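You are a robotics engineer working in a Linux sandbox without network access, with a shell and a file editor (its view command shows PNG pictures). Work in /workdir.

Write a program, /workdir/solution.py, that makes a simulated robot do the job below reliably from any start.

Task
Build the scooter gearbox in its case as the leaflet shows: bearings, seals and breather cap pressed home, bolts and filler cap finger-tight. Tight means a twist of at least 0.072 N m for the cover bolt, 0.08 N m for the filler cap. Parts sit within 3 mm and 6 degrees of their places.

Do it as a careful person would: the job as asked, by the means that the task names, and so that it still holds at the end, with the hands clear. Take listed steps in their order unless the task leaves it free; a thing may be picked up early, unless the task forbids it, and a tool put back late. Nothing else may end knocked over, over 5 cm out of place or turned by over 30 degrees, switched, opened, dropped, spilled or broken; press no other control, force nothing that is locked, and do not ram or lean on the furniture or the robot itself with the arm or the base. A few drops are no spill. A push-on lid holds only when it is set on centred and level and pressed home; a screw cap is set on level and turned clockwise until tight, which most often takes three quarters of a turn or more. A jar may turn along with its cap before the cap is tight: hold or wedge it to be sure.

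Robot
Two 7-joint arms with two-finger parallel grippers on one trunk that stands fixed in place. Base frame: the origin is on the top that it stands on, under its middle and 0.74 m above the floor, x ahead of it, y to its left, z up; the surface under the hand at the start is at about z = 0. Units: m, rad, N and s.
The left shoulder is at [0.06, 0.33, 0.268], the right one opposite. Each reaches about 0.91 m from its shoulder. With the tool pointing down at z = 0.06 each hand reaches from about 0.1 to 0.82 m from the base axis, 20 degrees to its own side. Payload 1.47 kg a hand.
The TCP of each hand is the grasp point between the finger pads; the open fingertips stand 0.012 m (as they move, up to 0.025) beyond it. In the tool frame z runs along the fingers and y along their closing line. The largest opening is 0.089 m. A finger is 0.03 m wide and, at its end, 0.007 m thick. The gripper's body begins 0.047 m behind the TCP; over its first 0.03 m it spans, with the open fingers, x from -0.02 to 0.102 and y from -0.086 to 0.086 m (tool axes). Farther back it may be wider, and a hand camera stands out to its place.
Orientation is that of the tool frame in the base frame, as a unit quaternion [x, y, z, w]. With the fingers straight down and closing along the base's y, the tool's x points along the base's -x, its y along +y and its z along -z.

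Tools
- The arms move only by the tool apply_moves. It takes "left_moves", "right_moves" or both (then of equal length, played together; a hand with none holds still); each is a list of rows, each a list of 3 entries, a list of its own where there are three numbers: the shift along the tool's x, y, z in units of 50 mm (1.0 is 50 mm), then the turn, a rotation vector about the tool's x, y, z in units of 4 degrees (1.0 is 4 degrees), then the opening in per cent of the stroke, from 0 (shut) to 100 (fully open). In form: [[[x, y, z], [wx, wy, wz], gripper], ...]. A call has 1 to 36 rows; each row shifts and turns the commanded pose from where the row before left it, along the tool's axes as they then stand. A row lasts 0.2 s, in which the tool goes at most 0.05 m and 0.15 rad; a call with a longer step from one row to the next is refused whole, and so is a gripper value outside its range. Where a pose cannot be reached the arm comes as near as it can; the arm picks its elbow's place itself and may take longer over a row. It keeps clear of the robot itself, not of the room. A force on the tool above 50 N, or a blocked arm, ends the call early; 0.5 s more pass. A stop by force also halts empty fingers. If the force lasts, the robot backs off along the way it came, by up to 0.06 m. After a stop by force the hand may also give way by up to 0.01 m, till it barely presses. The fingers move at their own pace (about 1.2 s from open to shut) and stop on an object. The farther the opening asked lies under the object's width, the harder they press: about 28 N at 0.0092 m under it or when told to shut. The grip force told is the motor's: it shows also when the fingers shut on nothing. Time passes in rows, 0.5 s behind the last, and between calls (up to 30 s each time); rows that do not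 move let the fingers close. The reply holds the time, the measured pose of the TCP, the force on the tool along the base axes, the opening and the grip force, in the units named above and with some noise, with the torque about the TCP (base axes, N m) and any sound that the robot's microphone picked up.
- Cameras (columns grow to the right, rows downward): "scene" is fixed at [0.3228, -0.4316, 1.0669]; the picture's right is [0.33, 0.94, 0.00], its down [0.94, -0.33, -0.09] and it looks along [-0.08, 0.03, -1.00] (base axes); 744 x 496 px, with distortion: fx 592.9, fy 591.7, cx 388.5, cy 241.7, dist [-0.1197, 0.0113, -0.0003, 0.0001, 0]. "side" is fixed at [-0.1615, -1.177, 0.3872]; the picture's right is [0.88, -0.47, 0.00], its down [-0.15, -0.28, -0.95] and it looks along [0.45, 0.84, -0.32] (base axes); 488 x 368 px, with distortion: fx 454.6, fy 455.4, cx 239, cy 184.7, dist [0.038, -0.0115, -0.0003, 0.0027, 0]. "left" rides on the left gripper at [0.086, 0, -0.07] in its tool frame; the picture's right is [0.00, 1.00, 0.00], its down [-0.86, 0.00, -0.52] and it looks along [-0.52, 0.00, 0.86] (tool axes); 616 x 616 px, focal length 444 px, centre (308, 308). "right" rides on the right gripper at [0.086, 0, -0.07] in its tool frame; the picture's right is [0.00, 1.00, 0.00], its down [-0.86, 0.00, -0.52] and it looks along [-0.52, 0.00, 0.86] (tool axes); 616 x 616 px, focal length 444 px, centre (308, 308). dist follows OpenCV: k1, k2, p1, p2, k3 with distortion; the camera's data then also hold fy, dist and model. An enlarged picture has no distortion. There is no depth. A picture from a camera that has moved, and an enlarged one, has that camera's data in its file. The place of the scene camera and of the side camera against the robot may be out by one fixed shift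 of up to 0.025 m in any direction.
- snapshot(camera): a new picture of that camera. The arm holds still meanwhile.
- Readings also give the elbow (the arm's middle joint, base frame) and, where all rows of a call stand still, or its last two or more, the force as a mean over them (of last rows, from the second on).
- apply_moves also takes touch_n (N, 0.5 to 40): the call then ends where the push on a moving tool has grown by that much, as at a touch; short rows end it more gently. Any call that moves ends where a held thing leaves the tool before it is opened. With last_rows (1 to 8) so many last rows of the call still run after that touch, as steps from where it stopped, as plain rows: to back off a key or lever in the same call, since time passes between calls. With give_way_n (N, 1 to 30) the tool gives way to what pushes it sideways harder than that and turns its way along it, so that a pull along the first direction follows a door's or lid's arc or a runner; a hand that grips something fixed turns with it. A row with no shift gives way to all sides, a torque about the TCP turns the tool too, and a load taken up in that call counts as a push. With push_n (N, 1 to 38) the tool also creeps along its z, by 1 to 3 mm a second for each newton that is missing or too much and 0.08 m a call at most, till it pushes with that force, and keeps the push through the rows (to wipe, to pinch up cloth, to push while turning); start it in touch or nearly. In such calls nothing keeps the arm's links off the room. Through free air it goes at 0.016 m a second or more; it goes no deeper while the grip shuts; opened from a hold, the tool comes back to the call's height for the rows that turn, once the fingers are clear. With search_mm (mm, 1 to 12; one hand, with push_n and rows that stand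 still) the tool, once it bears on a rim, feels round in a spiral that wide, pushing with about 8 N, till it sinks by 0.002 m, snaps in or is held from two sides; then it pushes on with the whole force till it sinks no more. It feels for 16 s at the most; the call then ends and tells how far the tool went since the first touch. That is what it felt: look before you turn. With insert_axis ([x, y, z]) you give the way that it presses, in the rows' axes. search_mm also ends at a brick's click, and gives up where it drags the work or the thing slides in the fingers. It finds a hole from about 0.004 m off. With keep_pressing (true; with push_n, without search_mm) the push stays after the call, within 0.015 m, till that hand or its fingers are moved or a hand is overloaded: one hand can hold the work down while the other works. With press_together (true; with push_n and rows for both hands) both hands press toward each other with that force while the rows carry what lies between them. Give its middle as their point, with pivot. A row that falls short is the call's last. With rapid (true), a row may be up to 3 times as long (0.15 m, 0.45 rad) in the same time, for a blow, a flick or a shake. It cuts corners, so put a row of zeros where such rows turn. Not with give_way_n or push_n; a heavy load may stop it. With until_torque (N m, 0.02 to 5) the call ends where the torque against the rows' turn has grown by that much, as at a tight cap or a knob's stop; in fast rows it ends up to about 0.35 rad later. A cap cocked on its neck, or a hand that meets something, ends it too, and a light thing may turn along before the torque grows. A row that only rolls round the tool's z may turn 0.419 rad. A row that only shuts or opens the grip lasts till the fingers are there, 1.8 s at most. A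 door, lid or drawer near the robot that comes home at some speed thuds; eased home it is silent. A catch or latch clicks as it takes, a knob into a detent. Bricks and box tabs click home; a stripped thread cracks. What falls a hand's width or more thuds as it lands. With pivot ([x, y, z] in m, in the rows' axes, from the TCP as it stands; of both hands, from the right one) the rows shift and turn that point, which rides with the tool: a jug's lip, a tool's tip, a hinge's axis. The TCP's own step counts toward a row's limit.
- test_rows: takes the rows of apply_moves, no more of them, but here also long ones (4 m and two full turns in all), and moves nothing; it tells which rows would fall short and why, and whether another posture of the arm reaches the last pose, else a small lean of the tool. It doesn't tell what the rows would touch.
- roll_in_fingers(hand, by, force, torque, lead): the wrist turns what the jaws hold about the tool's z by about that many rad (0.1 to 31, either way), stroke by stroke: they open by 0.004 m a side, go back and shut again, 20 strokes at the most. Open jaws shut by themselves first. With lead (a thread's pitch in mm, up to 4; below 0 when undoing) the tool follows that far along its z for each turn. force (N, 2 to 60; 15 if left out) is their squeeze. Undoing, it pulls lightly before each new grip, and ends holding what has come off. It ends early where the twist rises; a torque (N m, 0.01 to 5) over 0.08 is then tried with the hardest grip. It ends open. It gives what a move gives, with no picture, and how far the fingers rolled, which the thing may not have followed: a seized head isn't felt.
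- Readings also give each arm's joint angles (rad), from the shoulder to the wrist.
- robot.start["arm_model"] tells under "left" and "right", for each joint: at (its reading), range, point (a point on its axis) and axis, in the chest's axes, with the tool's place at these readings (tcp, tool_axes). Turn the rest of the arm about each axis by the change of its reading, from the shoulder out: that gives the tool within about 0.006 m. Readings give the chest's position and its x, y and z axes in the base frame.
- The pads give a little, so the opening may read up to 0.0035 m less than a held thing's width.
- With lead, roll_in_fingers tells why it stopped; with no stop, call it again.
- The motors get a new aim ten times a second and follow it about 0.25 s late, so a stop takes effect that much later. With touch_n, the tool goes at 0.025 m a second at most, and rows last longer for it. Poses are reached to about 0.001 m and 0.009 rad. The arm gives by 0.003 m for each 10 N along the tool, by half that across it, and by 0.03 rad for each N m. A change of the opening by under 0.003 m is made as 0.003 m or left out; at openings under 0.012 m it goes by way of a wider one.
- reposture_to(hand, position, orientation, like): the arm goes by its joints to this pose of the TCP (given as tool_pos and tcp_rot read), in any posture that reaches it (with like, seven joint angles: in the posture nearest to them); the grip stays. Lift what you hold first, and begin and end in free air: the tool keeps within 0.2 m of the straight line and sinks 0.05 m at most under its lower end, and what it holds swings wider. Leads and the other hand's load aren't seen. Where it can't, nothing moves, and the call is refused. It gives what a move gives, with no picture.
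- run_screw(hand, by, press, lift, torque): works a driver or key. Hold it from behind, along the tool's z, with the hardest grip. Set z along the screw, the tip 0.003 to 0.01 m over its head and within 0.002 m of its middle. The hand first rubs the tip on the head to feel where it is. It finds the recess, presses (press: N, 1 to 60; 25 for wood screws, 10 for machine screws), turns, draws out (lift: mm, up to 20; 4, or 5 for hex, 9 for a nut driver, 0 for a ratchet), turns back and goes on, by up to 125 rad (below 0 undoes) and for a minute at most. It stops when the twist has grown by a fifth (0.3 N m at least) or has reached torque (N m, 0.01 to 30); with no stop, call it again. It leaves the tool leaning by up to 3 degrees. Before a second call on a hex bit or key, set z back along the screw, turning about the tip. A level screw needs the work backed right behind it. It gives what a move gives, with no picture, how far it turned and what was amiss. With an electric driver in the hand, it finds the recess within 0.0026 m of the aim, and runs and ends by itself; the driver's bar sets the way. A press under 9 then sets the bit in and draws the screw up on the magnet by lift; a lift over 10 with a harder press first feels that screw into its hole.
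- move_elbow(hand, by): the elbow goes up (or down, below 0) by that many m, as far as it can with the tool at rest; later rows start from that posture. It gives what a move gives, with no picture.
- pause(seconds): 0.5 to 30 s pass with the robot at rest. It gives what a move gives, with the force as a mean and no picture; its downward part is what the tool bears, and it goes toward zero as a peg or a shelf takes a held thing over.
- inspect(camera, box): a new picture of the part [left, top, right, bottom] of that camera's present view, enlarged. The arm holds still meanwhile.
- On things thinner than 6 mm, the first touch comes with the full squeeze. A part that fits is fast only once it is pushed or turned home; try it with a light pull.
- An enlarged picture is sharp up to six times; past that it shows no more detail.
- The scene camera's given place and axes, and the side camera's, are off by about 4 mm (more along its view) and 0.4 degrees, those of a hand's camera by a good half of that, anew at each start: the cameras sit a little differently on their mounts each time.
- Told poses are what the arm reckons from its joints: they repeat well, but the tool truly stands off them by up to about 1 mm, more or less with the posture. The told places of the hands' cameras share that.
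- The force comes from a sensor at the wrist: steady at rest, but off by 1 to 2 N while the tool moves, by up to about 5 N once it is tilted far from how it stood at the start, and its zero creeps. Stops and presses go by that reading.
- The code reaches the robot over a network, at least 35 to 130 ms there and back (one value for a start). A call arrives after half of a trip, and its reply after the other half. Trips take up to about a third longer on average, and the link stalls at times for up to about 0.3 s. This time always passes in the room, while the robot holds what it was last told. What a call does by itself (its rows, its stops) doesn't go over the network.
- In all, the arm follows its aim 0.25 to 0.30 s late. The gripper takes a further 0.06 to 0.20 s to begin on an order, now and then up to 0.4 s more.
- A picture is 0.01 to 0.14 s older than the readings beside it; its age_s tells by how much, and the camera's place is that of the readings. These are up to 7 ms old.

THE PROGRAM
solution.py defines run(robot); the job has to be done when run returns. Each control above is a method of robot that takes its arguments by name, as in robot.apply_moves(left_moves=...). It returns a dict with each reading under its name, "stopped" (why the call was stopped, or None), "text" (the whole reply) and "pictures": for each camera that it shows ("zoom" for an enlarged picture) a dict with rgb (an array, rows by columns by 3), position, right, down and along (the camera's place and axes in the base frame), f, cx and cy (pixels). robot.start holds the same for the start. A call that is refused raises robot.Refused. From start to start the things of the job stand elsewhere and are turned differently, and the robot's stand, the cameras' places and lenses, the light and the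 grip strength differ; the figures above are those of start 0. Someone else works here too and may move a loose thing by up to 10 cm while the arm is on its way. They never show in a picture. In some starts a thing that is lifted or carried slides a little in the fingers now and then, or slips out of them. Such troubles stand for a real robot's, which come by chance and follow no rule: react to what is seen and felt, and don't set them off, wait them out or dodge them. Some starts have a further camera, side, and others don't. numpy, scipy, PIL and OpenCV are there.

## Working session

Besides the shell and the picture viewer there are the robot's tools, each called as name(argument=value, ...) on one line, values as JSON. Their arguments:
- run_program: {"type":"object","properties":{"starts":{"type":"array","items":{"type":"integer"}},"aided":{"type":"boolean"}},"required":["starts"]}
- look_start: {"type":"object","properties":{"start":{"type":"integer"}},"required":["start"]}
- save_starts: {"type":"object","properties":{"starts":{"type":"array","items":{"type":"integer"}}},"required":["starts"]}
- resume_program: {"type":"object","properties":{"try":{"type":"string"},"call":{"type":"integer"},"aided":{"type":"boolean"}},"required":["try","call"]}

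Start 0 reads:
t: 0.0
left_tool_pos: [0.3179, -0.0403, 0.3666]
left_tcp_rot: [0.0, 1.0, 0.0, 0.0]
left_force: [0.0, 0.0, 0.0]
left_torque: [0.0, 0.0, 0.0]
left_opening: 0.0888
left_grip_force: 0.1
left_joint angles: [0.717, -0.087, 0.232, 1.738, 0.021, 1.489, -2.196]
left_elbow: [0.0709, 0.304, 0.5639]
right_tool_pos: [0.0677, -0.7308, 0.3444]
right_tcp_rot: [0.001, 1.0, 0.001, 0.0]
right_force: [0.0, 0.0, 0.0]
right_torque: [0.0, 0.0, 0.0]
right_opening: 0.0888
right_grip_force: 0.1
right_joint angles: [-1.513, -0.262, -0.033, 1.979, -0.009, 1.426, 1.6]
right_elbow: [0.0572, -0.3051, 0.5651]
chest position: [-0.0, -0.0001, 0.2678]
chest axes: [[1.0, 0.0, 0.0], [0.0, 1.0, 0.0], [0.0, 0.0, 1.0]]
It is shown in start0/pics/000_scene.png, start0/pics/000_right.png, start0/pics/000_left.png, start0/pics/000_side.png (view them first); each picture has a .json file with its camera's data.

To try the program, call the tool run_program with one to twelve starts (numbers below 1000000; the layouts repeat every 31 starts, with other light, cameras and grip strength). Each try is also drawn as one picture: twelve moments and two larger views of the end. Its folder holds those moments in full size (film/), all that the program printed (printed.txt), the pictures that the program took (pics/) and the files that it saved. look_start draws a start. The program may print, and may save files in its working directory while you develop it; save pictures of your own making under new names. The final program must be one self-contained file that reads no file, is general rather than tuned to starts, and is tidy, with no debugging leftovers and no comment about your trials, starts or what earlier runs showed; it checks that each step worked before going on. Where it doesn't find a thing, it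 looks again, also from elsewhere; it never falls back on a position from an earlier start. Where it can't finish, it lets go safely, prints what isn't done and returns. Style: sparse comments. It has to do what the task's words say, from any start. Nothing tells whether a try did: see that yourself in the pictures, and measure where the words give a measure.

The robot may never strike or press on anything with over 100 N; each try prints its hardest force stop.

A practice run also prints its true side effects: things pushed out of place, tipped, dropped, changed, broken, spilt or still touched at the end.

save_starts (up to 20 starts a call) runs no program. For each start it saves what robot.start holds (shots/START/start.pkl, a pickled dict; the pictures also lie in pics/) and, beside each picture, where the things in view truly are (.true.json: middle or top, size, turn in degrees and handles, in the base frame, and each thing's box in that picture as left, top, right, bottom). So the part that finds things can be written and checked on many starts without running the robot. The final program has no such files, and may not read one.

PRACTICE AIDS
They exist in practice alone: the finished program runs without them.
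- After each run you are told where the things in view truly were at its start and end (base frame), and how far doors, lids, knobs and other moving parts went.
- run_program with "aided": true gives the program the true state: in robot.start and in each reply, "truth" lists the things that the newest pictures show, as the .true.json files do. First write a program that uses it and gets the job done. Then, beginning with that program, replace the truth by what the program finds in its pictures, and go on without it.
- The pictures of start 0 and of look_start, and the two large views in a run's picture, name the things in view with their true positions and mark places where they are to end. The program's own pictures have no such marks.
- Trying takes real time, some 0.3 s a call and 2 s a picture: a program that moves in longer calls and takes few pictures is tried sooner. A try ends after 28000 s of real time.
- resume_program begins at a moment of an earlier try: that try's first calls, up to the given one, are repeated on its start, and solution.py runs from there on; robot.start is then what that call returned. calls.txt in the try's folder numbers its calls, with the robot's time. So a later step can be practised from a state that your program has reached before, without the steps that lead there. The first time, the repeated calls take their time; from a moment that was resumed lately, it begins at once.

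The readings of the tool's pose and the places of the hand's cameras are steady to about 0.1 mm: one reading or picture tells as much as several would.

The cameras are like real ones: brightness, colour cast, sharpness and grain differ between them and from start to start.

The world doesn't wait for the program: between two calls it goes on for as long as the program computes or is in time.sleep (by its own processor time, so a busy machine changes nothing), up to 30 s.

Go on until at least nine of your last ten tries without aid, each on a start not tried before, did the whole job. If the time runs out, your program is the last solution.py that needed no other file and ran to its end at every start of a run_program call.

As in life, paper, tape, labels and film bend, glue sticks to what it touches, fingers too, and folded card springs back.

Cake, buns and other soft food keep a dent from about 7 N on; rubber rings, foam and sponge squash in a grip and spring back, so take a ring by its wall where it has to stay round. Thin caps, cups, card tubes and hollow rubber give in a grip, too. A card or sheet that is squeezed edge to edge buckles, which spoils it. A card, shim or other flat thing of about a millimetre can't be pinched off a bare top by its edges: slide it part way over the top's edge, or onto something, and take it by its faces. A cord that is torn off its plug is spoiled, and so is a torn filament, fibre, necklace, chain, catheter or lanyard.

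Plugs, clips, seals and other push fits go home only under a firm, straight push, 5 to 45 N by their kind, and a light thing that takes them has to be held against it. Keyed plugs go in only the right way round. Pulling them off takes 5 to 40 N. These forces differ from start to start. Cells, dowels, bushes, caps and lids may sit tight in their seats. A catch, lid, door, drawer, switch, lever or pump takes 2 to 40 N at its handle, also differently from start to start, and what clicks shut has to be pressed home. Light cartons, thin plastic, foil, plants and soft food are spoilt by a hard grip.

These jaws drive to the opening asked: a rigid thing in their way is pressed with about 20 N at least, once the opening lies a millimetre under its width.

```bash
cd /workdir; ls -laR . | head -60; nproc; free -g; python3 -c "import cv2, numpy, scipy; print(cv2.__version__, numpy.__version__, scipy.__version__)"
```

```text
.:
total 16
drwxr-xr-x  4 agent agent 4096 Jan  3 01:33 .
drwxr-xr-x 22 root  root  4096 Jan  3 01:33 ..
drwxr-xr-x  2 agent agent 4096 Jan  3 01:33 pics
drwxr-xr-x  3 agent agent 4096 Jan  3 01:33 start0

./pics:
total 8
drwxr-xr-x 2 agent agent 4096 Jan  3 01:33 .
drwxr-xr-x 4 agent agent 4096 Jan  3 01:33 ..

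./start0:
total 12
drwxr-xr-x 3 agent agent 4096 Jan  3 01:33 .
drwxr-xr-x 4 agent agent 4096 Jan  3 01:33 ..
drwxr-xr-x 2 agent agent 4096 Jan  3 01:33 pics

./start0/pics:
total 1840
drwxr-xr-x 2 agent agent   4096 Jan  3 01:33 .
drwxr-xr-x 3 agent agent   4096 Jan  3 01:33 ..
-rw-r--r-- 1 agent agent    195 Jan  1  1970 000_left.json
-rw-r--r-- 1 agent agent 571878 Jan  1  1970 000_left.png
-rw-r--r-- 1 agent agent    197 Jan  1  1970 000_right.json
-rw-r--r-- 1 agent agent 497130 Jan  1  1970 000_right.png
-rw-r--r-- 1 agent agent    273 Jan  1  1970 000_scene.json
-rw-r--r-- 1 agent agent 502858 Jan  1  1970 000_scene.png
-rw-r--r-- 1 agent agent    277 Jan  1  1970 000_side.json
-rw-r--r-- 1 agent agent 279263 Jan  1  1970 000_side.png
2
               total        used        free      shared  buff/cache   available
Mem:               3           0           3           0           0           3
Swap:              0           0           0
4.12.0 2.3.5 1.16.1
```

View /workdir/start0/pics/000_scene.png

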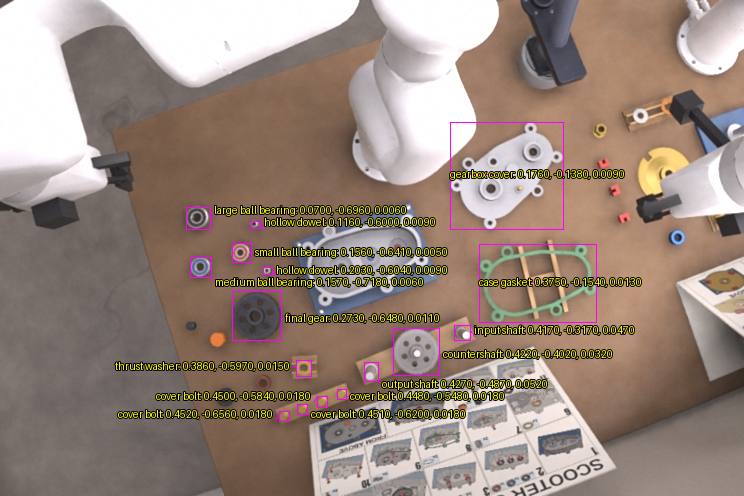

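View /workdir/start0/pics/000_left.png

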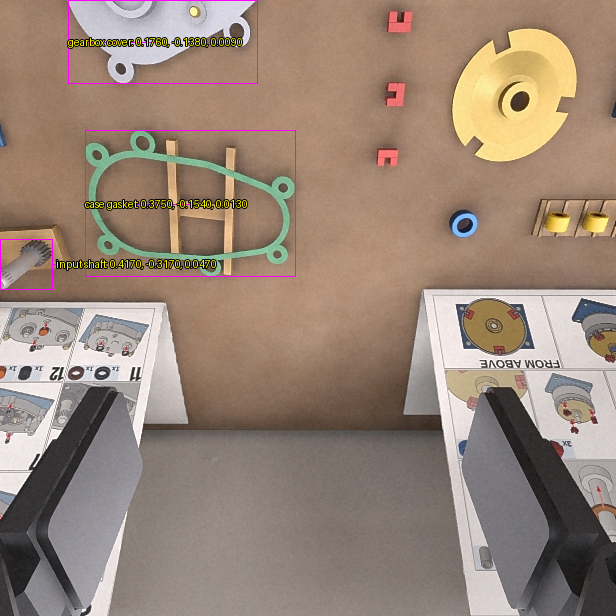

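View /workdir/start0/pics/000_right.png

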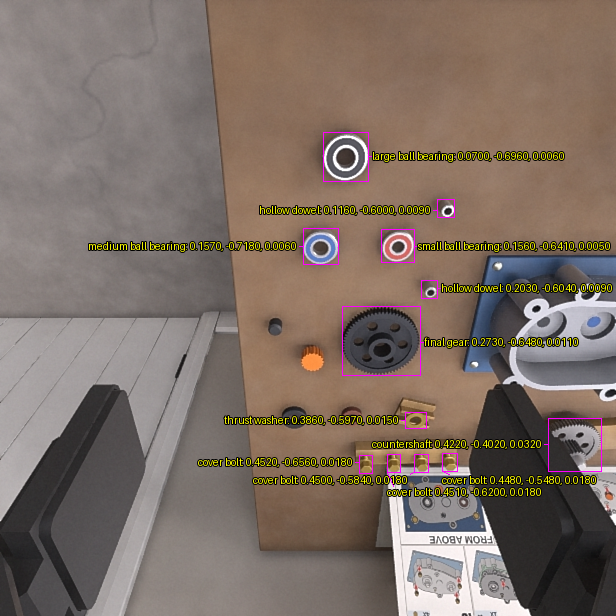

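View /workdir/start0/pics/000_side.png

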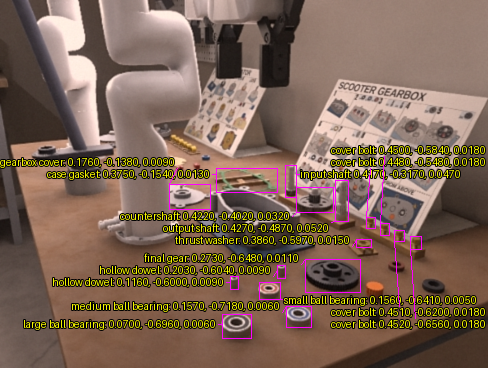

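save_starts(starts=[0,1,2,3,4,5,6,7,8,9,10,11,12,13,14,15,16,17,18,19])

```text
shots/0: start.pkl, pics/000_scene.true.json, pics/000_right.true.json, pics/000_left.true.json, pics/000_side.true.json
shots/1: start.pkl, pics/000_scene.true.json, pics/000_right.true.json, pics/000_left.true.json, pics/000_side.true.json
shots/2: start.pkl, pics/000_scene.true.json, pics/000_right.true.json, pics/000_left.true.json, pics/000_side.true.json
shots/3: start.pkl, pics/000_scene.true.json, pics/000_right.true.json, pics/000_left.true.json, pics/000_side.true.json
shots/4: start.pkl, pics/000_scene.true.json, pics/000_right.true.json, pics/000_left.true.json, pics/000_side.true.json
shots/5: start.pkl, pics/000_scene.true.json, pics/000_right.true.json, pics/000_left.true.json, pics/000_side.true.json
shots/6: start.pkl, pics/000_scene.true.json, pics/000_right.true.json, pics/000_left.true.json, pics/000_side.true.json
shots/7: start.pkl, pics/000_scene.true.json, pics/000_right.true.json, pics/000_left.true.json, pics/000_side.true.json
shots/8: start.pkl, pics/000_scene.true.json, pics/000_right.true.json, pics/000_left.true.json, pics/000_side.true.json
shots/9: start.pkl, pics/000_scene.true.json, pics/000_right.true.json, pics/000_left.true.json, pics/000_side.true.json
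shots/10: start.pkl, pics/000_scene.true.json, pics/000_right.true.json, pics/000_left.true.json, pics/000_side.true.json
shots/11: start.pkl, pics/000_scene.true.json, pics/000_right.true.json, pics/000_left.true.json, pics/000_side.true.json
shots/12: start.pkl, pics/000_scene.true.json, pics/000_right.true.json, pics/000_left.true.json, pics/000_side.true.json
shots/13: start.pkl, pics/000_scene.true.json, pics/000_right.true.json, pics/000_left.true.json, pics/000_side.true.json
shots/14: start.pkl, pics/000_scene.true.json, pics/000_right.true.json, pics/000_left.true.json, pics/000_side.true.json
shots/15: start.pkl, pics/000_scene.true.json, pics/000_right.true.json, pics/000_left.true.json, pics/000_side.true.json
shots/16: start.pkl, pics/000_scene.true.json, pics/000_right.true.json, pics/000_left.true.json, pics/000_side.true.json
shots/17: start.pkl, pics/000_scene.true.json, pics/000_right.true.json, pics/000_left.true.json, pics/000_side.true.json
shots/18: start.pkl, pics/000_scene.true.json, pics/000_right.true.json, pics/000_left.true.json, pics/000_side.true.json
shots/19: start.pkl, pics/000_scene.true.json, pics/000_right.true.json, pics/000_left.true.json, pics/000_side.true.json
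```

```bash
cd /workdir; cat start0/pics/*.json; ls -R shots | head -40
```

```text
{"position": [0.2327, -0.0421, 0.4375], "right": [0.0008, 1.0, 0.0006], "down": [0.8546, -0.001, 0.5193], "along": [0.5193, 0.0001, -0.8546], "f": 443.6, "cx": 308.0, "cy": 308.0, "age_s": 0.107}{"position": [-0.0176, -0.7307, 0.4141], "right": [0.0034, 1.0, 0.0024], "down": [0.8546, -0.0041, 0.5194], "along": [0.5194, 0.0002, -0.8546], "f": 443.6, "cx": 308.0, "cy": 308.0, "age_s": 0.102}{"position": [0.3228, -0.4316, 1.0669], "right": [0.3289, 0.9444, 0.0], "down": [0.9406, -0.3276, -0.089], "along": [-0.084, 0.0293, -0.996], "f": 592.9, "cx": 388.5, "cy": 241.7, "fy": 591.7, "dist": [-0.1197, 0.0113, -0.0003, 0.0001, 0], "model": "radial", "age_s": 0.13}{"position": [-0.1615, -1.177, 0.3872], "right": [0.8831, -0.4692, 0.0], "down": [-0.1484, -0.2794, -0.9486], "along": [0.4451, 0.8377, -0.3163], "f": 454.6, "cx": 239.0, "cy": 184.7, "fy": 455.4, "dist": [0.038, -0.0115, -0.0003, 0.0027, 0], "model": "radial", "age_s": 0.114}shots:
0
1
10
11
12
13
14
15
16
17
18
19
2
3
4
5
6
7
8
9

shots/0:
pics
start.pkl

shots/0/pics:
000_left.json
000_left.png
000_left.true.json
000_right.json
000_right.png
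000_right.true.json
000_scene.json
000_scene.png
000_scene.true.json
000_side.json
000_side.png
000_side.true.json
```

save_starts(starts=[20,21,22,23,24,25,26,27,28,29,30])

```text
shots/20: start.pkl, pics/000_scene.true.json, pics/000_right.true.json, pics/000_left.true.json, pics/000_side.true.json
shots/21: start.pkl, pics/000_scene.true.json, pics/000_right.true.json, pics/000_left.true.json, pics/000_side.true.json
shots/22: start.pkl, pics/000_scene.true.json, pics/000_right.true.json, pics/000_left.true.json, pics/000_side.true.json
shots/23: start.pkl, pics/000_scene.true.json, pics/000_right.true.json, pics/000_left.true.json, pics/000_side.true.json
shots/24: start.pkl, pics/000_scene.true.json, pics/000_right.true.json, pics/000_left.true.json, pics/000_side.true.json
shots/25: start.pkl, pics/000_scene.true.json, pics/000_right.true.json, pics/000_left.true.json, pics/000_side.true.json
shots/26: start.pkl, pics/000_scene.true.json, pics/000_right.true.json, pics/000_left.true.json, pics/000_side.true.json
shots/27: start.pkl, pics/000_scene.true.json, pics/000_right.true.json, pics/000_left.true.json, pics/000_side.true.json
shots/28: start.pkl, pics/000_scene.true.json, pics/000_right.true.json, pics/000_left.true.json, pics/000_side.true.json
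shots/29: start.pkl, pics/000_scene.true.json, pics/000_right.true.json, pics/000_left.true.json, pics/000_side.true.json
shots/30: start.pkl, pics/000_scene.true.json, pics/000_right.true.json, pics/000_left.true.json, pics/000_side.true.json
```

```bash
cd /workdir; python3 -c "
import json,pickle
d=json.load(open('shots/0/pics/000_scene.true.json'))
print(type(d))
for x in (d if isinstance(d,list) else d.items()): print(x)
s=pickle.load(open('shots/0/start.pkl','rb'))
for k,v in s.items():
    if k!='pictures': print(k,':',v)
print({k:list(v.keys()) for k,v in s['pictures'].items()})
"
```

```text
<class 'dict'>
('time_s', 0.0)
('things', [{'name': 'input shaft', 'centre': [0.417, -0.317, 0.047], 'size': [0.021, 0.021, 0.082], 'yaw': -87.0, 'tilt': 0, 'foot_top_z': [0.006, 0.088], 'box': [454, 325, 470, 340]}, {'name': 'countershaft', 'centre': [0.422, -0.402, 0.032], 'size': [0.077, 0.077, 0.052], 'yaw': -87.0, 'tilt': 0, 'foot_top_z': [0.006, 0.058], 'box': [393, 328, 439, 375]}, {'name': 'output shaft', 'centre': [0.427, -0.487, 0.052], 'size': [0.024, 0.024, 0.092], 'yaw': -87.0, 'tilt': 0, 'foot_top_z': [0.006, 0.098], 'box': [364, 362, 378, 381]}, {'name': 'final gear', 'centre': [0.273, -0.648, 0.011], 'size': [0.084, 0.084, 0.022], 'yaw': -94.0, 'tilt': 0, 'foot_top_z': [0.0, 0.022], 'box': [232, 291, 281, 340]}, {'name': 'thrust washer', 'centre': [0.386, -0.597, 0.015], 'size': [0.026, 0.026, 0.002], 'yaw': -106.0, 'tilt': 0, 'foot_top_z': [0.014, 0.016], 'box': [296, 360, 311, 376]}, {'name': 'hollow dowel', 'centre': [0.116, -0.6, 0.009], 'size': [0.012, 0.012, 0.018], 'yaw': -68.0, 'tilt': 0, 'foot_top_z': [0.0, 0.018], 'box': [251, 221, 260, 228]}, {'name': 'hollow dowel', 'centre': [0.203, -0.604, 0.009], 'size': [0.012, 0.012, 0.018], 'yaw': -57.0, 'tilt':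 0, 'foot_top_z': [0.0, 0.018], 'box': [263, 267, 272, 274]}, {'name': 'case gasket', 'centre': [0.375, -0.154, 0.013], 'size': [0.199, 0.14, 0.002], 'yaw': -97.0, 'tilt': 0, 'foot_top_z': [0.012, 0.014], 'box': [479, 244, 596, 322]}, {'name': 'gearbox cover', 'centre': [0.176, -0.138, 0.009], 'size': [0.199, 0.14, 0.018], 'yaw': -68.0, 'tilt': 0, 'foot_top_z': [0.0, 0.018], 'box': [450, 122, 563, 229]}, {'name': 'small ball bearing', 'centre': [0.156, -0.641, 0.005], 'size': [0.032, 0.031, 0.01], 'yaw': -98.0, 'tilt': 0, 'foot_top_z': [0.0, 0.01], 'box': [232, 243, 251, 262]}, {'name': 'medium ball bearing', 'centre': [0.157, -0.718, 0.006], 'size': [0.035, 0.034, 0.011], 'yaw': -82.0, 'tilt': 0, 'foot_top_z': [0.0, 0.011], 'box': [190, 257, 211, 277]}, {'name': 'large ball bearing', 'centre': [0.07, -0.696, 0.006], 'size': [0.04, 0.039, 0.012], 'yaw': -77.0, 'tilt': 0, 'foot_top_z': [0.0, 0.012], 'box': [186, 207, 210, 229]}, {'name': 'cover bolt', 'centre': [0.448, -0.548, 0.018], 'size': [0.017, 0.017, 0.036], 'yaw': -88.0, 'tilt': 0, 'foot_top_z': [0.0, 0.036], 'box': [337, 389, 346, 399]}, {'name': 'cover bolt', 'centre': [0.45, -0.584, 0.018], 'size': [0.017, 0.017, 0.036], 'yaw': -88.0, 'tilt': 0, 'foot_top_z': [0.0, 0.036], 'box': [317, 396, 327, 407]}, {'name': 'cover bolt', 'centre': [0.451, -0.62, 0.018], 'size': [0.017, 0.017, 0.036], 'yaw': -88.0, 'tilt': 0, 'foot_top_z': [0.0, 0.036], 'box': [297, 404, 307, 414]}, {'name': 'cover bolt', 'centre': [0.452, -0.656, 0.018], 'size': [0.017, 0.017, 0.036], 'yaw': -88.0, 'tilt': 0, 'foot_top_z': [0.0, 0.036], 'box': [279, 411, 289, 421]}])
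stopped : None
text : t: 0.0
left_tool_pos: [0.3179, -0.0403, 0.3666]
left_tcp_rot: [0.0, 1.0, 0.0, 0.0]
left_force: [0.0, 0.0, 0.0]
left_torque: [0.0, 0.0, 0.0]
left_opening: 0.0888
left_grip_force: 0.1
left_joint angles: [0.717, -0.087, 0.232, 1.738, 0.021, 1.489, -2.196]
left_elbow: [0.0709, 0.304, 0.5639]
right_tool_pos: [0.0677, -0.7308, 0.3444]
right_tcp_rot: [0.001, 1.0, 0.001, 0.0]
right_force: [0.0, 0.0, 0.0]
right_torque: [0.0, 0.0, 0.0]
right_opening: 0.0888
right_grip_force: 0.1
right_joint angles: [-1.513, -0.262, -0.033, 1.979, -0.009, 1.426, 1.6]
right_elbow: [0.0572, -0.3051, 0.5651]
chest position: [-0.0, -0.0001, 0.2678]
chest axes: [[1.0, 0.0, 0.0], [0.0, 1.0, 0.0], [0.0, 0.0, 1.0]]
t : 0.0
left_tool_pos : [0.3179, -0.0403, 0.3666]
left_tcp_rot : [0.0, 1.0, 0.0, 0.0]
left_force : [0.0, 0.0, 0.0]
left_torque : [0.0, 0.0, 0.0]
left_opening : 0.0888
left_grip_force : 0.1
left_joint angles : [0.717, -0.087, 0.232, 1.738, 0.021, 1.489, -2.196]
left_elbow : [0.0709, 0.304, 0.5639]
right_tool_pos : [0.0677, -0.7308, 0.3444]
right_tcp_rot : [0.001, 1.0, 0.001, 0.0]
right_force : [0.0, 0.0, 0.0]
right_torque : [0.0, 0.0, 0.0]
right_opening : 0.0888
right_grip_force : 0.1
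right_joint angles : [-1.513, -0.262, -0.033, 1.979, -0.009, 1.426, 1.6]
right_elbow : [0.0572, -0.3051, 0.5651]
chest position : [-0.0, -0.0001, 0.2678]
chest axes : [[1.0, 0.0, 0.0], [0.0, 1.0, 0.0], [0.0, 0.0, 1.0]]
arm_model : {'left': {'at': [0.71681, -0.08762, 0.23143, 1.73817, 0.02007, 1.48842, -2.19545], 'range': [[-3.05433, 3.05433], [-2.02458, 2.05949], [-3.05433, 3.05433], [-0.05236, 3.15905], [-3.05433, 3.05433], [-1.65806, 3.10669], [-3.05433, 3.05433]], 'point': [[0.06, 0.33, 0.0], [0.06, 0.33, 0.0], [0.0407, 0.3468, 0.2919], [0.0711, 0.3043, 0.2964], [0.2733, 0.0214, 0.3455], [0.2733, 0.0214, 0.3455], [0.3178, -0.0402, 0.2486]], 'axis': [[0.0, 0.0, -1.0], [0.657, 0.7539, 0.0], [0.066, -0.0575, -0.9962], [0.8118, 0.5836, 0.0201], [-0.5831, 0.8083, 0.0819], [0.811, 0.5851, 0.0], [-0.0003, 0.0003, 1.0]], 'slides': [False, False, False, False, False, False, False], 'tcp': [0.3178, -0.0403, 0.0988], 'tool_axes': [[-1.0, -0.0003, -0.0003], [-0.0003, 1.0, -0.0003], [0.0003, -0.0003, -1.0]]}, 'right': {'at': [-1.5139, -0.2618, -0.03246, 1.97885, -0.0082, 1.42593, 1.59994], 'range': [[-3.05433, 3.05433], [-2.02458, 2.05949], [-3.05433, 3.05433], [-0.05236, 3.15905], [-3.05433, 3.05433], [-1.65806, 3.10669], [-3.05433, 3.05433]], 'point': [[0.06, -0.33, 0.0], [0.06, -0.33, 0.0], [0.0557, -0.2543, 0.283], [0.0569, -0.305, 0.2966], [0.0656, -0.655, 0.3234], [0.0656, -0.655, 0.3234], [0.0676, -0.7308, 0.2263]], 'axis': [[0.0, 0.0, 1.0], [0.9984, 0.0569, 0.0], [-0.0147, 0.2584, 0.9659], [0.9996, 0.0256, 0.0084], [0.0265, -0.989, -0.1458], [0.9996, 0.0267, 0.0003], [0.0003, 0.0015, -1.0]], 'slides': [False, False, False, False, False, False, False], 'tcp': [0.0677, -0.7306, 0.0765], 'tool_axes': [[-1.0, 0.0024, -0.0003], [0.0024, 1.0, 0.0015], [0.0003, 0.0015, -1.0]]}}
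{'scene': ['position', 'right', 'down', 'along', 'f', 'cx', 'cy', 'fy', 'dist', 'model', 'age_s', 'rgb'], 'right': ['position', 'right', 'down', 'along', 'f', 'cx', 'cy', 'age_s', 'rgb'], 'left': ['position', 'right', 'down', 'along', 'f', 'cx', 'cy', 'age_s', 'rgb'], 'side': ['position', 'right', 'down', 'along', 'f', 'cx', 'cy', 'fy', 'dist', 'model', 'age_s', 'rgb']}
```

```bash
cd /workdir; python3 -c "
import cv2, numpy as np
for g in range(3):
    ims=[]
    for s in range(g*12,min(31,g*12+12)):
        im=cv2.imread(f'shots/{s}/pics/000_scene.png')
        im=cv2.resize(im,(620,413))
        cv2.putText(im,str(s),(10,30),0,1,(0,0,255),2)
        ims.append(im)
    while len(ims)<12: ims.append(ims[0]*0)
    cv2.imwrite(f'pics/m{g}.jpg',np.vstack([np.hstack(ims[i*3:i*3+3]) for i in range(4)]))
"
python3 -c "
import json,glob
for s in range(31):
    T={}
    for f in glob.glob(f'/workdir/shots/{s}/pics/*.true.json'):
        for t in json.load(open(f))['things']:
            T[(t['name'],tuple(t['centre']))]=t
    print(s,len(T),sorted(set(k[0] for k in T)) if s<1 else '', [ (k[0][:7],k[1][:2],t['yaw']) for k,t in T.items() if k[0] in('gearbox cover','case gasket','countershaft','final gear')])
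"
```

```text
0 16 ['case gasket', 'countershaft', 'cover bolt', 'final gear', 'gearbox cover', 'hollow dowel', 'input shaft', 'large ball bearing', 'medium ball bearing', 'output shaft', 'small ball bearing', 'thrust washer'] [('counter', (0.422, -0.402), -87.0), ('final g', (0.273, -0.648), -94.0), ('case ga', (0.375, -0.154), -97.0), ('gearbox', (0.176, -0.138), -68.0)]
1 16  [('counter', (0.435, -0.435), -98.0), ('final g', (0.32, -0.622), -81.0), ('case ga', (0.438, -0.191), -89.0), ('gearbox', (0.222, -0.161), -56.0)]
2 16  [('counter', (0.426, -0.408), -94.0), ('final g', (0.282, -0.614), -94.0), ('case ga', (0.425, -0.153), -99.0), ('gearbox', (0.231, -0.172), -77.0)]
3 16  [('counter', (0.427, -0.428), -90.0), ('final g', (0.233, -0.627), -90.0), ('case ga', (0.388, -0.173), -90.0), ('gearbox', (0.156, -0.135), -108.0)]
4 16  [('counter', (0.421, -0.418), -100.0), ('final g', (0.238, -0.627), -94.0), ('case ga', (0.36, -0.117), -79.0), ('gearbox', (0.17, -0.163), -99.0)]
5 16  [('counter', (0.401, -0.432), -96.0), ('final g', (0.249, -0.641), -70.0), ('case ga', (0.361, -0.119), -79.0), ('gearbox', (0.18, -0.164), -93.0)]
6 16  [('counter', (0.437, -0.422), -76.0), ('final g', (0.285, -0.607), -93.0), ('case ga', (0.428, -0.163), -95.0), ('gearbox', (0.227, -0.181), -81.0)]
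7 16  [('counter', (0.405, -0.435), -77.0), ('final g', (0.237, -0.642), -72.0), ('case ga', (0.339, -0.105), -89.0), ('gearbox', (0.122, -0.148), -91.0)]
8 16  [('counter', (0.384, -0.402), -99.0), ('final g', (0.255, -0.629), -92.0), ('case ga', (0.367, -0.17), -91.0), ('gearbox', (0.15, -0.144), -99.0)]
9 16  [('counter', (0.445, -0.422), -90.0), ('final g', (0.3, -0.619), -102.0), ('case ga', (0.384, -0.112), -88.0), ('gearbox', (0.174, -0.143), -54.0)]
10 16  [('counter', (0.432, -0.404), -90.0), ('final g', (0.249, -0.617), -102.0), ('case ga', (0.39, -0.154), -93.0), ('gearbox', (0.211, -0.195), -79.0)]
11 16  [('counter', (0.44, -0.421), -86.0), ('final g', (0.294, -0.617), -93.0), ('case ga', (0.432, -0.177), -92.0), ('gearbox', (0.234, -0.186), -96.0)]
12 16  [('counter', (0.455, -0.405), -70.0), ('final g', (0.312, -0.645), -82.0), ('case ga', (0.424, -0.123), -99.0), ('gearbox', (0.144, -0.16), -79.0)]
13 16  [('counter', (0.445, -0.442), -73.0), ('final g', (0.286, -0.636), -77.0), ('case ga', (0.416, -0.178), -95.0), ('gearbox', (0.22, -0.184), -99.0)]
14 16  [('counter', (0.438, -0.393), -97.0), ('final g', (0.287, -0.634), -93.0), ('case ga', (0.385, -0.129), -94.0), ('gearbox', (0.184, -0.14), -65.0)]
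15 16  [('counter', (0.391, -0.432), -74.0), ('final g', (0.264, -0.64), -99.0), ('case ga', (0.428, -0.156), -89.0), ('gearbox', (0.19, -0.151), -89.0)]
16 16  [('counter', (0.464, -0.408), -94.0), ('final g', (0.308, -0.624), -102.0), ('case ga', (0.427, -0.124), -97.0), ('gearbox', (0.19, -0.146), -70.0)]
17 16  [('counter', (0.405, -0.425), -90.0), ('final g', (0.249, -0.626), -78.0), ('case ga', (0.346, -0.143), -82.0), ('gearbox', (0.136, -0.153), -101.0)]
18 16  [('counter', (0.423, -0.419), -84.0), ('final g', (0.261, -0.612), -82.0), ('case ga', (0.377, -0.153), -93.0), ('gearbox', (0.138, -0.153), -86.0)]
19 16  [('counter', (0.398, -0.417), -97.0), ('final g', (0.265, -0.623), -101.0), ('case ga', (0.394, -0.15), -89.0), ('gearbox', (0.199, -0.141), -104.0)]
20 16  [('counter', (0.402, -0.435), -116.0), ('final g', (0.265, -0.65), -89.0), ('case ga', (0.395, -0.177), -89.0), ('gearbox', (0.213, -0.134), -99.0)]
21 16  [('counter', (0.455, -0.444), -97.0), ('final g', (0.315, -0.63), -100.0), ('case ga', (0.47, -0.136), -96.0), ('gearbox', (0.22, -0.135), -125.0)]
22 16  [('counter', (0.47, -0.436), -102.0), ('final g', (0.298, -0.638), -63.0), ('case ga', (0.449, -0.138), -89.0), ('gearbox', (0.227, -0.177), -79.0)]
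23 16  [('counter', (0.403, -0.398), -76.0), ('final g', (0.25, -0.608), -88.0), ('case ga', (0.381, -0.162), -91.0), ('gearbox', (0.201, -0.139), -76.0)]
24 16  [('counter', (0.451, -0.421), -81.0), ('final g', (0.294, -0.632), -90.0), ('case ga', (0.426, -0.142), -92.0), ('gearbox', (0.228, -0.167), -110.0)]
25 16  [('counter', (0.399, -0.441), -103.0), ('final g', (0.26, -0.63), -67.0), ('case ga', (0.385, -0.145), -90.0), ('gearbox', (0.207, -0.137), -101.0)]
26 16  [('counter', (0.463, -0.396), -98.0), ('final g', (0.287, -0.617), -77.0), ('case ga', (0.446, -0.171), -90.0), ('gearbox', (0.175, -0.173), -87.0)]
27 16  [('counter', (0.383, -0.424), -93.0), ('final g', (0.232, -0.616), -96.0), ('case ga', (0.372, -0.163), -87.0), ('gearbox', (0.187, -0.166), -74.0)]
28 16  [('counter', (0.39, -0.43), -98.0), ('final g', (0.265, -0.648), -89.0), ('case ga', (0.383, -0.179), -90.0), ('gearbox', (0.189, -0.144), -65.0)]
29 16  [('counter', (0.418, -0.427), -89.0), ('final g', (0.255, -0.609), -89.0), ('case ga', (0.365, -0.145), -94.0), ('gearbox', (0.177, -0.158), -103.0)]
30 16  [('counter', (0.408, -0.408), -84.0), ('final g', (0.247, -0.643), -86.0), ('case ga', (0.35, -0.109), -100.0), ('gearbox', (0.126, -0.164), -90.0)]
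```

View /workdir/pics/m0.jpg

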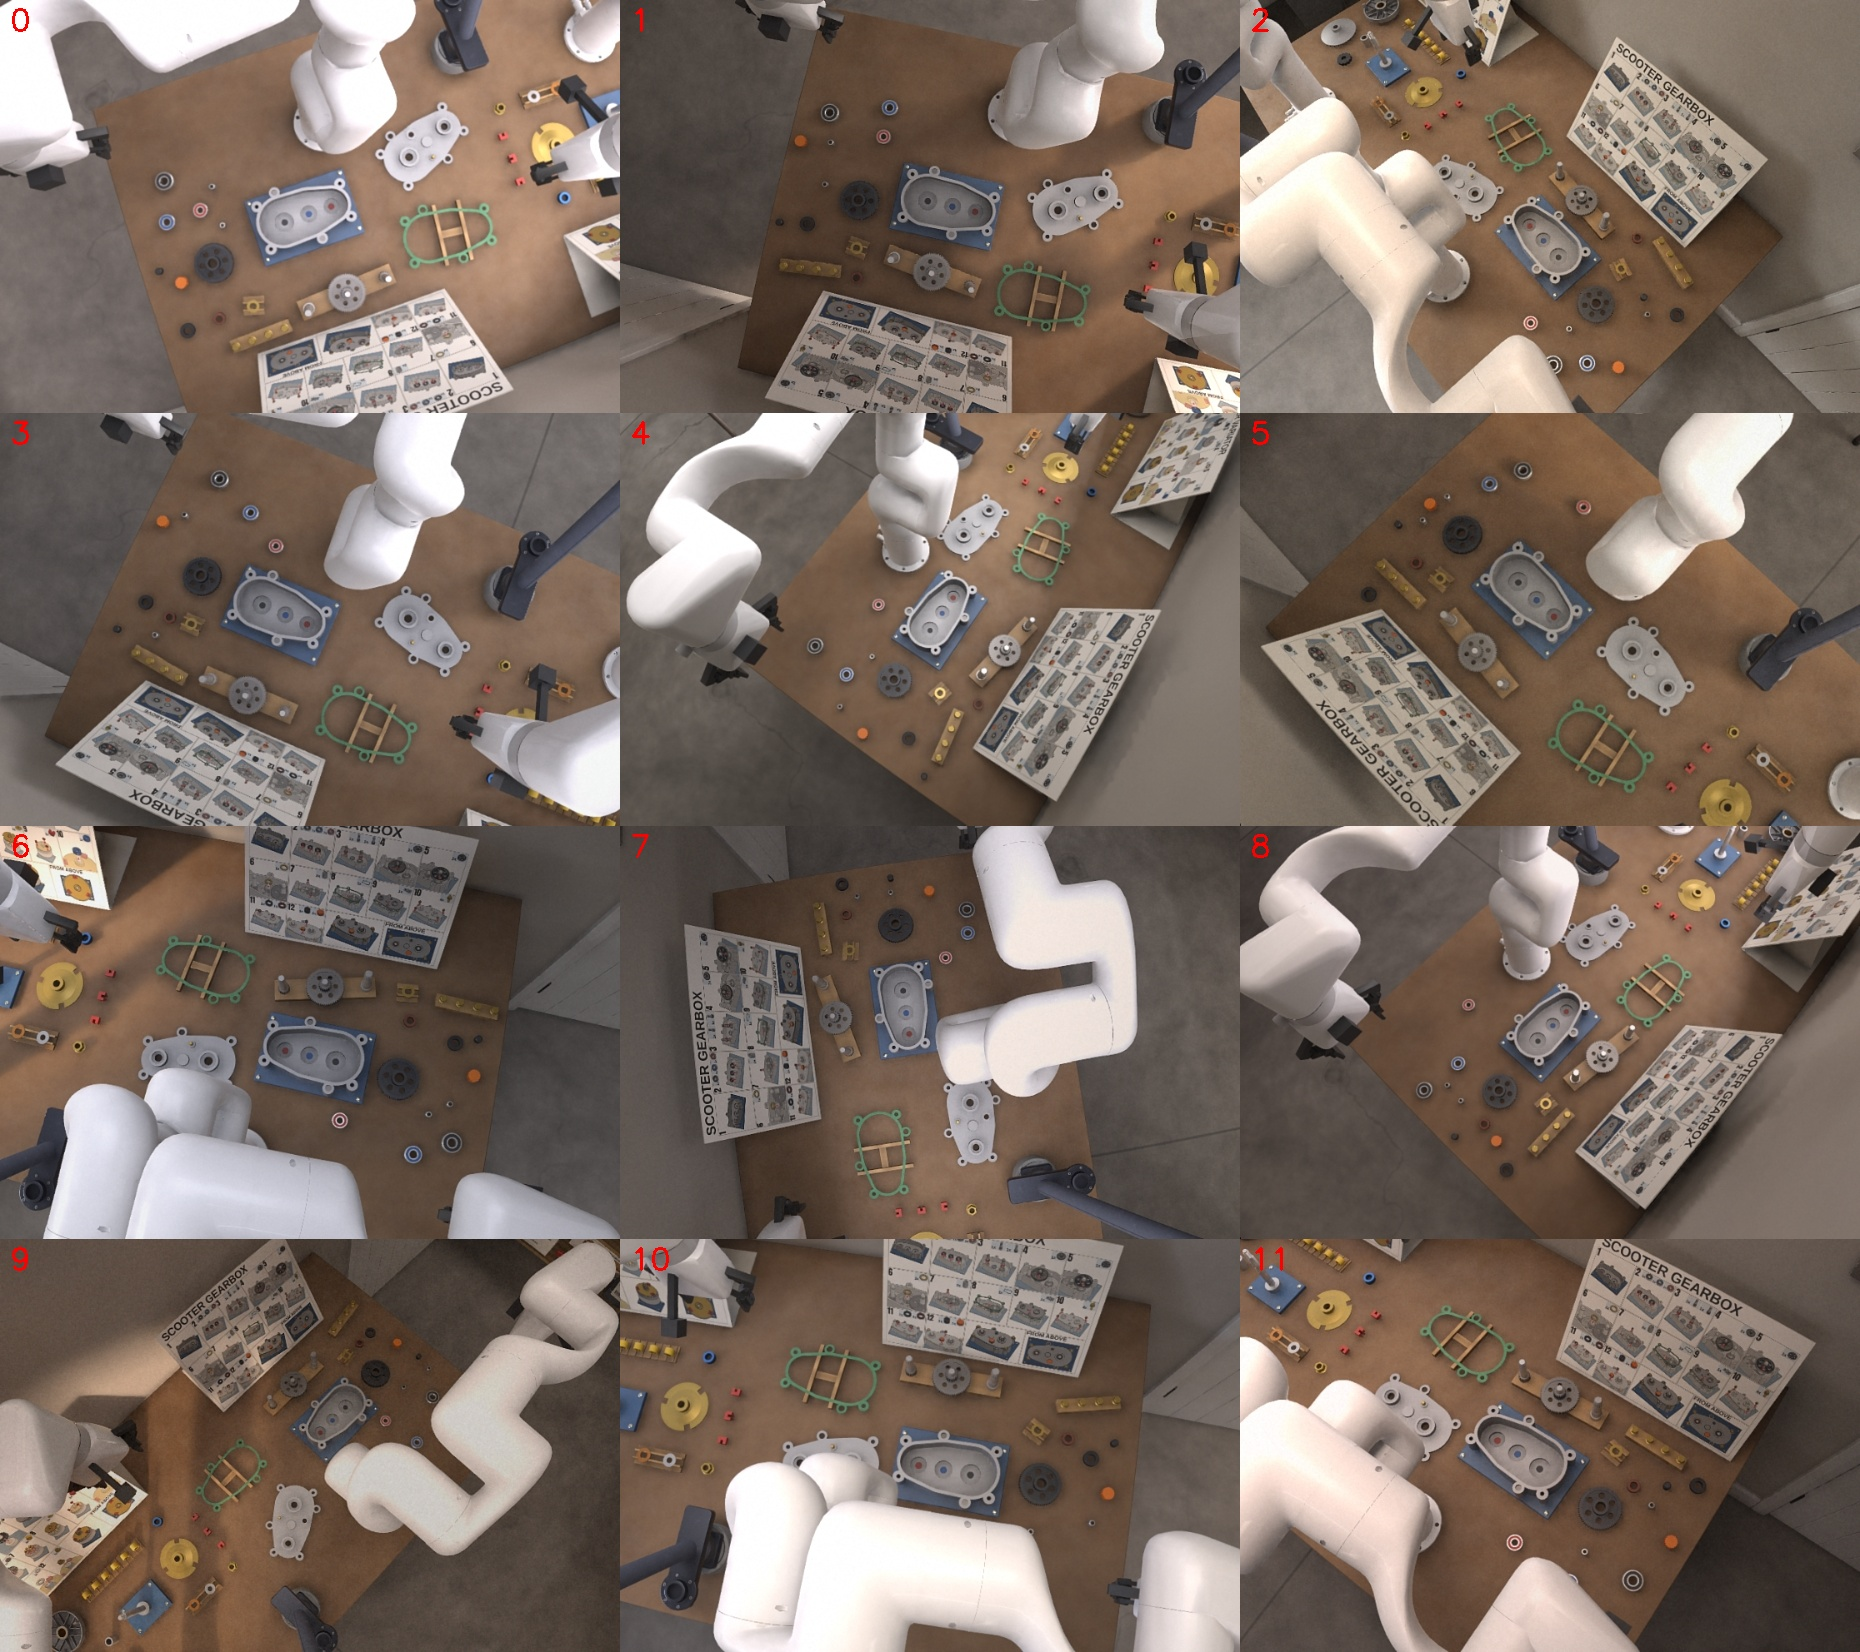

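```bash
mkdir -p /workdir/dev; cd /workdir; cat > dev/base0.py <<'EOF'
import numpy as np, cv2, pickle, json
from scipy.spatial.transform import Rotation as Rot

def down(yaw=0.0, pitch=0.0):
    R0 = np.diag([-1., 1., -1.])
    return Rot.from_euler('z', yaw).as_matrix() @ Rot.from_euler('y', -pitch).as_matrix() @ R0

class Arm:
    def __init__(s, robot, hand='right'):
        s.r = robot; s.h = hand; s.last = robot.start; s.grip = 100*robot.start[hand+'_opening']/0.0888
        s.grip=min(100,s.grip)
    @property
    def p(s): return np.array(s.last[s.h+'_tool_pos'])
    @property
    def R(s): return Rot.from_quat(s.last[s.h+'_tcp_rot']).as_matrix()
    def rows(s, p0, R0, p1, R1, step=0.045, n=None):
        rv = Rot.from_matrix(R0.T@R1).as_rotvec()
        if n is None: n = max(1, int(np.ceil(max(np.linalg.norm(p1-p0)/step, np.linalg.norm(rv)/0.14))))
        out=[]; R=R0
        for i in range(n):
            out.append([list(R.T@(p1-p0)/n/0.05), list(np.degrees(rv/n)/4), s.grip])
            R = R@Rot.from_rotvec(rv/n).as_matrix()
        return out
    def go(s, p, R=None, grip=None, step=0.045, **kw):
        if grip is not None: s.grip=grip
        R = s.R if R is None else R
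        rows = s.rows(s.p, s.R, np.array(p,float), R, step)
        while rows:
            s.last = s.r.apply_moves(**{s.h+'_moves': rows[:36]}, **kw); rows=rows[36:]
        return s.last
EOF
cat dev/base0.py > solution.py; cat >> solution.py <<'EOF'

def run(robot):
    a = Arm(robot)
    print(robot.start.get('truth'))
    r=a.go([0.36,-0.45,0.33], down(0,np.radians(25)))
    print(r['text']); print(list(r.keys()), list(r['pictures'].keys()))
    r=robot.snapshot(camera='right')
    print(r['text'])
    for j in range(3):
        for i in range(3):
            r=robot.inspect(camera='right', box=[60+i*160,40+j*160,60+i*160+180,40+j*160+180])
    print(r['text']); print({k:v for k,v in r['pictures']['zoom'].items() if k!='rgb'}, r['pictures']['zoom']['rgb'].shape)
    print(r.get('truth'))
EOF
```

```text
(no output)
```

run_program(starts=[0], aided=true)

```text
start 0: the program ran to its end; ended at 4 s after 11 calls; force stops 0; side effects: none; picture: runs/003_start0/film.png
truly, at the start (base frame, m): input shaft middle [0.417, -0.317, 0.047], turned -87.0 degrees; countershaft middle [0.422, -0.402, 0.032], turned -87.0 degrees; output shaft middle [0.427, -0.487, 0.052], turned -87.0 degrees; final gear middle [0.273, -0.648, 0.011], turned -94.0 degrees; thrust washer middle [0.386, -0.597, 0.015], turned -106.0 degrees; hollow dowel middle [0.116, -0.6, 0.009], turned -68.0 degrees; hollow dowel middle [0.203, -0.604, 0.009], turned -57.0 degrees; case gasket middle [0.375, -0.154, 0.013], turned -97.0 degrees; gearbox cover middle [0.176, -0.138, 0.009], turned -68.0 degrees; small ball bearing middle [0.156, -0.641, 0.005], turned -98.0 degrees; medium ball bearing middle [0.157, -0.718, 0.006], turned -82.0 degrees; large ball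 bearing middle [0.07, -0.696, 0.006], turned -77.0 degrees; cover bolt middle [0.448, -0.548, 0.018], turned -88.0 degrees; cover bolt middle [0.45, -0.584, 0.018], turned -88.0 degrees; cover bolt middle [0.451, -0.62, 0.018], turned -88.0 degrees; cover bolt middle [0.452, -0.656, 0.018], turned -88.0 degrees
truly, at the end (base frame, m): input shaft middle [0.417, -0.317, 0.047], turned -87.0 degrees; countershaft middle [0.422, -0.402, 0.032], turned -87.0 degrees; output shaft middle [0.427, -0.487, 0.052], turned -87.0 degrees; final gear middle [0.273, -0.648, 0.011], turned -94.0 degrees; thrust washer middle [0.386, -0.597, 0.015], turned -106.0 degrees; hollow dowel middle [0.116, -0.6, 0.009], turned -68.0 degrees; hollow dowel middle [0.203, -0.604, 0.009], turned -57.0 degrees; case gasket middle [0.375, -0.154, 0.013], turned -97.0 degrees; gearbox cover middle [0.176, -0.138, 0.009], turned -68.0 degrees; small ball bearing middle [0.156, -0.641, 0.005], turned -98.0 degrees; medium ball bearing middle [0.157, -0.718, 0.006], turned -82.0 degrees; large ball bearing middle [0.07, -0.696, 0.006], turned -77.0 degrees; cover bolt middle [0.448, -0.548, 0.018], turned -88.0 degrees; cover bolt middle [0.45, -0.584, 0.018], turned -88.0 degrees; cover bolt middle [0.451, -0.62, 0.018], turned -88.0 degrees; cover bolt middle [0.452, -0.656, 0.018], turned -88.0 degrees
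-03, 1.0e+00, 5.0e-04]), 'down': array([ 0.5544, -0.0023,  0.8323]), 'along': array([ 0.8323, -0.0025, -0.5544]), 'f': 1518.2, 'cx': -246.4, 'cy': -178.0, 'age_s': 0.101} (616, 616, 3)
[{'name': 'input shaft', 'centre': [0.417, -0.317, 0.047], 'size': [0.021, 0.021, 0.082], 'yaw': -87.0, 'tilt': 0, 'foot_top_z': [0.006, 0.088]}, {'name': 'countershaft', 'centre': [0.422, -0.402, 0.032], 'size': [0.077, 0.077, 0.052], 'yaw': -87.0, 'tilt': 0, 'foot_top_z': [0.006, 0.058]}, {'name': 'output shaft', 'centre': [0.427, -0.487, 0.052], 'size': [0.024, 0.024, 0.092], 'yaw': -87.0, 'tilt': 0, 'foot_top_z': [0.006, 0.098]}, {'name': 'final gear', 'centre': [0.273, -0.648, 0.011], 'size': [0.084, 0.084, 0.022], 'yaw': -94.0, 'tilt': 0, 'foot_top_z': [0.0, 0.022]}, {'name': 'thrust washer', 'centre': [0.386, -0.597, 0.015], 'size': [0.026, 0.026, 0.002], 'yaw': -106.0, 'tilt': 0, 'foot_top_z': [0.014, 0.016]}, {'name': 'hollow dowel', 'centre': [0.116, -0.6, 0.009], 'size': [0.012, 0.012, 0.018], 'yaw': -68.0, 'tilt': 0, 'foot_top_z': [0.0, 0.018]}, {'name': 'hollow dowel', 'centre': [0.203, -0.604, 0.009], 'size': [0.012, 0.012, 0.018], 'yaw': -57.0, 'tilt': 0, 'foot_top_z': [0.0, 0.018]}, {'name': 'case gasket', 'centre': [0.375, -0.154, 0.013], 'size': [0.199, 0.14, 0.002], 'yaw': -97.0, 'tilt': 0, 'foot_top_z': [0.012, 0.014]}, {'name': 'gearbox cover', 'centre': [0.176, -0.138, 0.009], 'size': [0.199, 0.14, 0.018], 'yaw': -68.0, 'tilt': 0, 'foot_top_z': [0.0, 0.018]}, {'name': 'small ball bearing', 'centre': [0.156, -0.641, 0.005], 'size': [0.032, 0.031, 0.01], 'yaw': -98.0, 'tilt': 0, 'foot_top_z': [0.0, 0.01]}, {'name': 'medium ball bearing', 'centre': [0.157, -0.718, 0.006], 'size': [0.035, 0.034, 0.011], 'yaw': -82.0, 'tilt': 0, 'foot_top_z': [0.0, 0.011]}, {'name': 'large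 ball bearing', 'centre': [0.07, -0.696, 0.006], 'size': [0.04, 0.039, 0.012], 'yaw': -77.0, 'tilt': 0, 'foot_top_z': [0.0, 0.012]}, {'name': 'cover bolt', 'centre': [0.448, -0.548, 0.018], 'size': [0.017, 0.017, 0.036], 'yaw': -88.0, 'tilt': 0, 'foot_top_z': [0.0, 0.036]}, {'name': 'cover bolt', 'centre': [0.45, -0.584, 0.018], 'size': [0.017, 0.017, 0.036], 'yaw': -88.0, 'tilt': 0, 'foot_top_z': [0.0, 0.036]}, {'name': 'cover bolt', 'centre': [0.451, -0.62, 0.018], 'size': [0.017, 0.017, 0.036], 'yaw': -88.0, 'tilt': 0, 'foot_top_z': [0.0, 0.036]}, {'name': 'cover bolt', 'centre': [0.452, -0.656, 0.018], 'size': [0.017, 0.017, 0.036], 'yaw': -88.0, 'tilt': 0, 'foot_top_z': [0.0, 0.036]}]
```

```bash
cd /workdir; ls -R runs/003_start0; cat runs/003_start0/calls.txt; head -40 runs/003_start0/printed.txt | cut -c1-400
```

```text
runs/003_start0:
calls.txt
film
film.png
pics
printed.txt
solution.py

runs/003_start0/film:
00_0s.png
01_0s.png
02_0s.png
03_0s.png
04_0s.png
05_0s.png
06_4s.png
07_4s.png
08_4s.png
09_4s.png
10_4s.png
11_4s.png

runs/003_start0/pics:
000_left.json
000_left.png
000_right.json
000_right.png
000_scene.json
000_scene.png
000_side.json
000_side.png
002_right.json
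002_right.png
003_zoom.json
003_zoom.png
004_zoom.json
004_zoom.png
005_zoom.json
005_zoom.png
006_zoom.json
006_zoom.png
007_zoom.json
007_zoom.png
008_zoom.json
008_zoom.png
009_zoom.json
009_zoom.png
010_zoom.json
010_zoom.png
011_zoom.json
011_zoom.png
1 2.8 s apply_moves
2 2.9 s snapshot
3 3.0 s inspect
4 3.1 s inspect
5 3.2 s inspect
6 3.4 s inspect
7 3.5 s inspect
8 3.6 s inspect
9 3.7 s inspect
10 3.8 s inspect
11 3.9 s inspect
[{'name': 'input shaft', 'centre': [0.417, -0.317, 0.047], 'size': [0.021, 0.021, 0.082], 'yaw': -87.0, 'tilt': 0, 'foot_top_z': [0.006, 0.088]}, {'name': 'countershaft', 'centre': [0.422, -0.402, 0.032], 'size': [0.077, 0.077, 0.052], 'yaw': -87.0, 'tilt': 0, 'foot_top_z': [0.006, 0.058]}, {'name': 'output shaft', 'centre': [0.427, -0.487, 0.052], 'size': [0.024, 0.024, 0.092], 'yaw': -87.0, 'til
t: 2.8
left_tool_pos: [0.318, -0.0401, 0.3666]
left_tcp_rot: [0.0, 1.0, 0.0, 0.0]
left_force: [0.1, 0.0, 0.1]
left_torque: [-0.01, 0.01, 0.0]
left_opening: 0.0888
left_grip_force: 0.1
left_joint angles: [0.717, -0.087, 0.232, 1.738, 0.021, 1.489, -2.196]
left_elbow: [0.0709, 0.304, 0.5639]
right_tool_pos: [0.3602, -0.4496, 0.3297]
right_tcp_rot: [0.001, 0.976, -0.001, 0.217]
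right_force: [-0.1, -0.3, -0.9]
right_torque: [0.03, -0.08, 0.01]
right_opening: 0.0888
right_grip_force: 0.0
right_joint angles: [-1.155, -0.976, 0.403, 2.538, 0.691, 1.286, 2.155]
right_elbow: [-0.0081, -0.1242, 0.4719]
right joints allow a turn about the tool's z of: [1.222, -6.283]
chest position: [-0.0, -0.0001, 0.2678]
chest axes: [[1.0, 0.0001, 0.0], [-0.0001, 1.0, 0.0], [0.0, 0.0, 1.0]]
['stopped', 'text', 't', 'left_tool_pos', 'left_tcp_rot', 'left_force', 'left_torque', 'left_opening', 'left_grip_force', 'left_joint angles', 'left_elbow', 'right_tool_pos', 'right_tcp_rot', 'right_force', 'right_torque', 'right_opening', 'right_grip_force', 'right_joint angles', 'right_elbow', "right joints allow a turn about the tool's z of", 'chest position', 'chest axes', 'truth', 'pictures']
taken
3.42 times; it has an f, cx and cy of its own
{'position': array([ 0.253 , -0.45  ,  0.3568]), 'right': array([3.4e-03, 1.0e+00, 5.0e-04]), 'down': array([ 0.5544, -0.0023,  0.8323]), 'along': array([ 0.8323, -0.0025, -0.5544]), 'f': 1518.2, 'cx': -246.4, 'cy': -178.0, 'age_s': 0.101} (616, 616, 3)
[{'name': 'input shaft', 'centre': [0.417, -0.317, 0.047], 'size': [0.021, 0.021, 0.082], 'yaw': -87.0, 'tilt': 0, 'foot_top_z': [0.006, 0.088]}, {'name': 'countershaft', 'centre': [0.422, -0.402, 0.032], 'size': [0.077, 0.077, 0.052], 'yaw': -87.0, 'tilt': 0, 'foot_top_z': [0.006, 0.058]}, {'name': 'output shaft', 'centre': [0.427, -0.487, 0.052], 'size': [0.024, 0.024, 0.092], 'yaw': -87.0, 'til
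```

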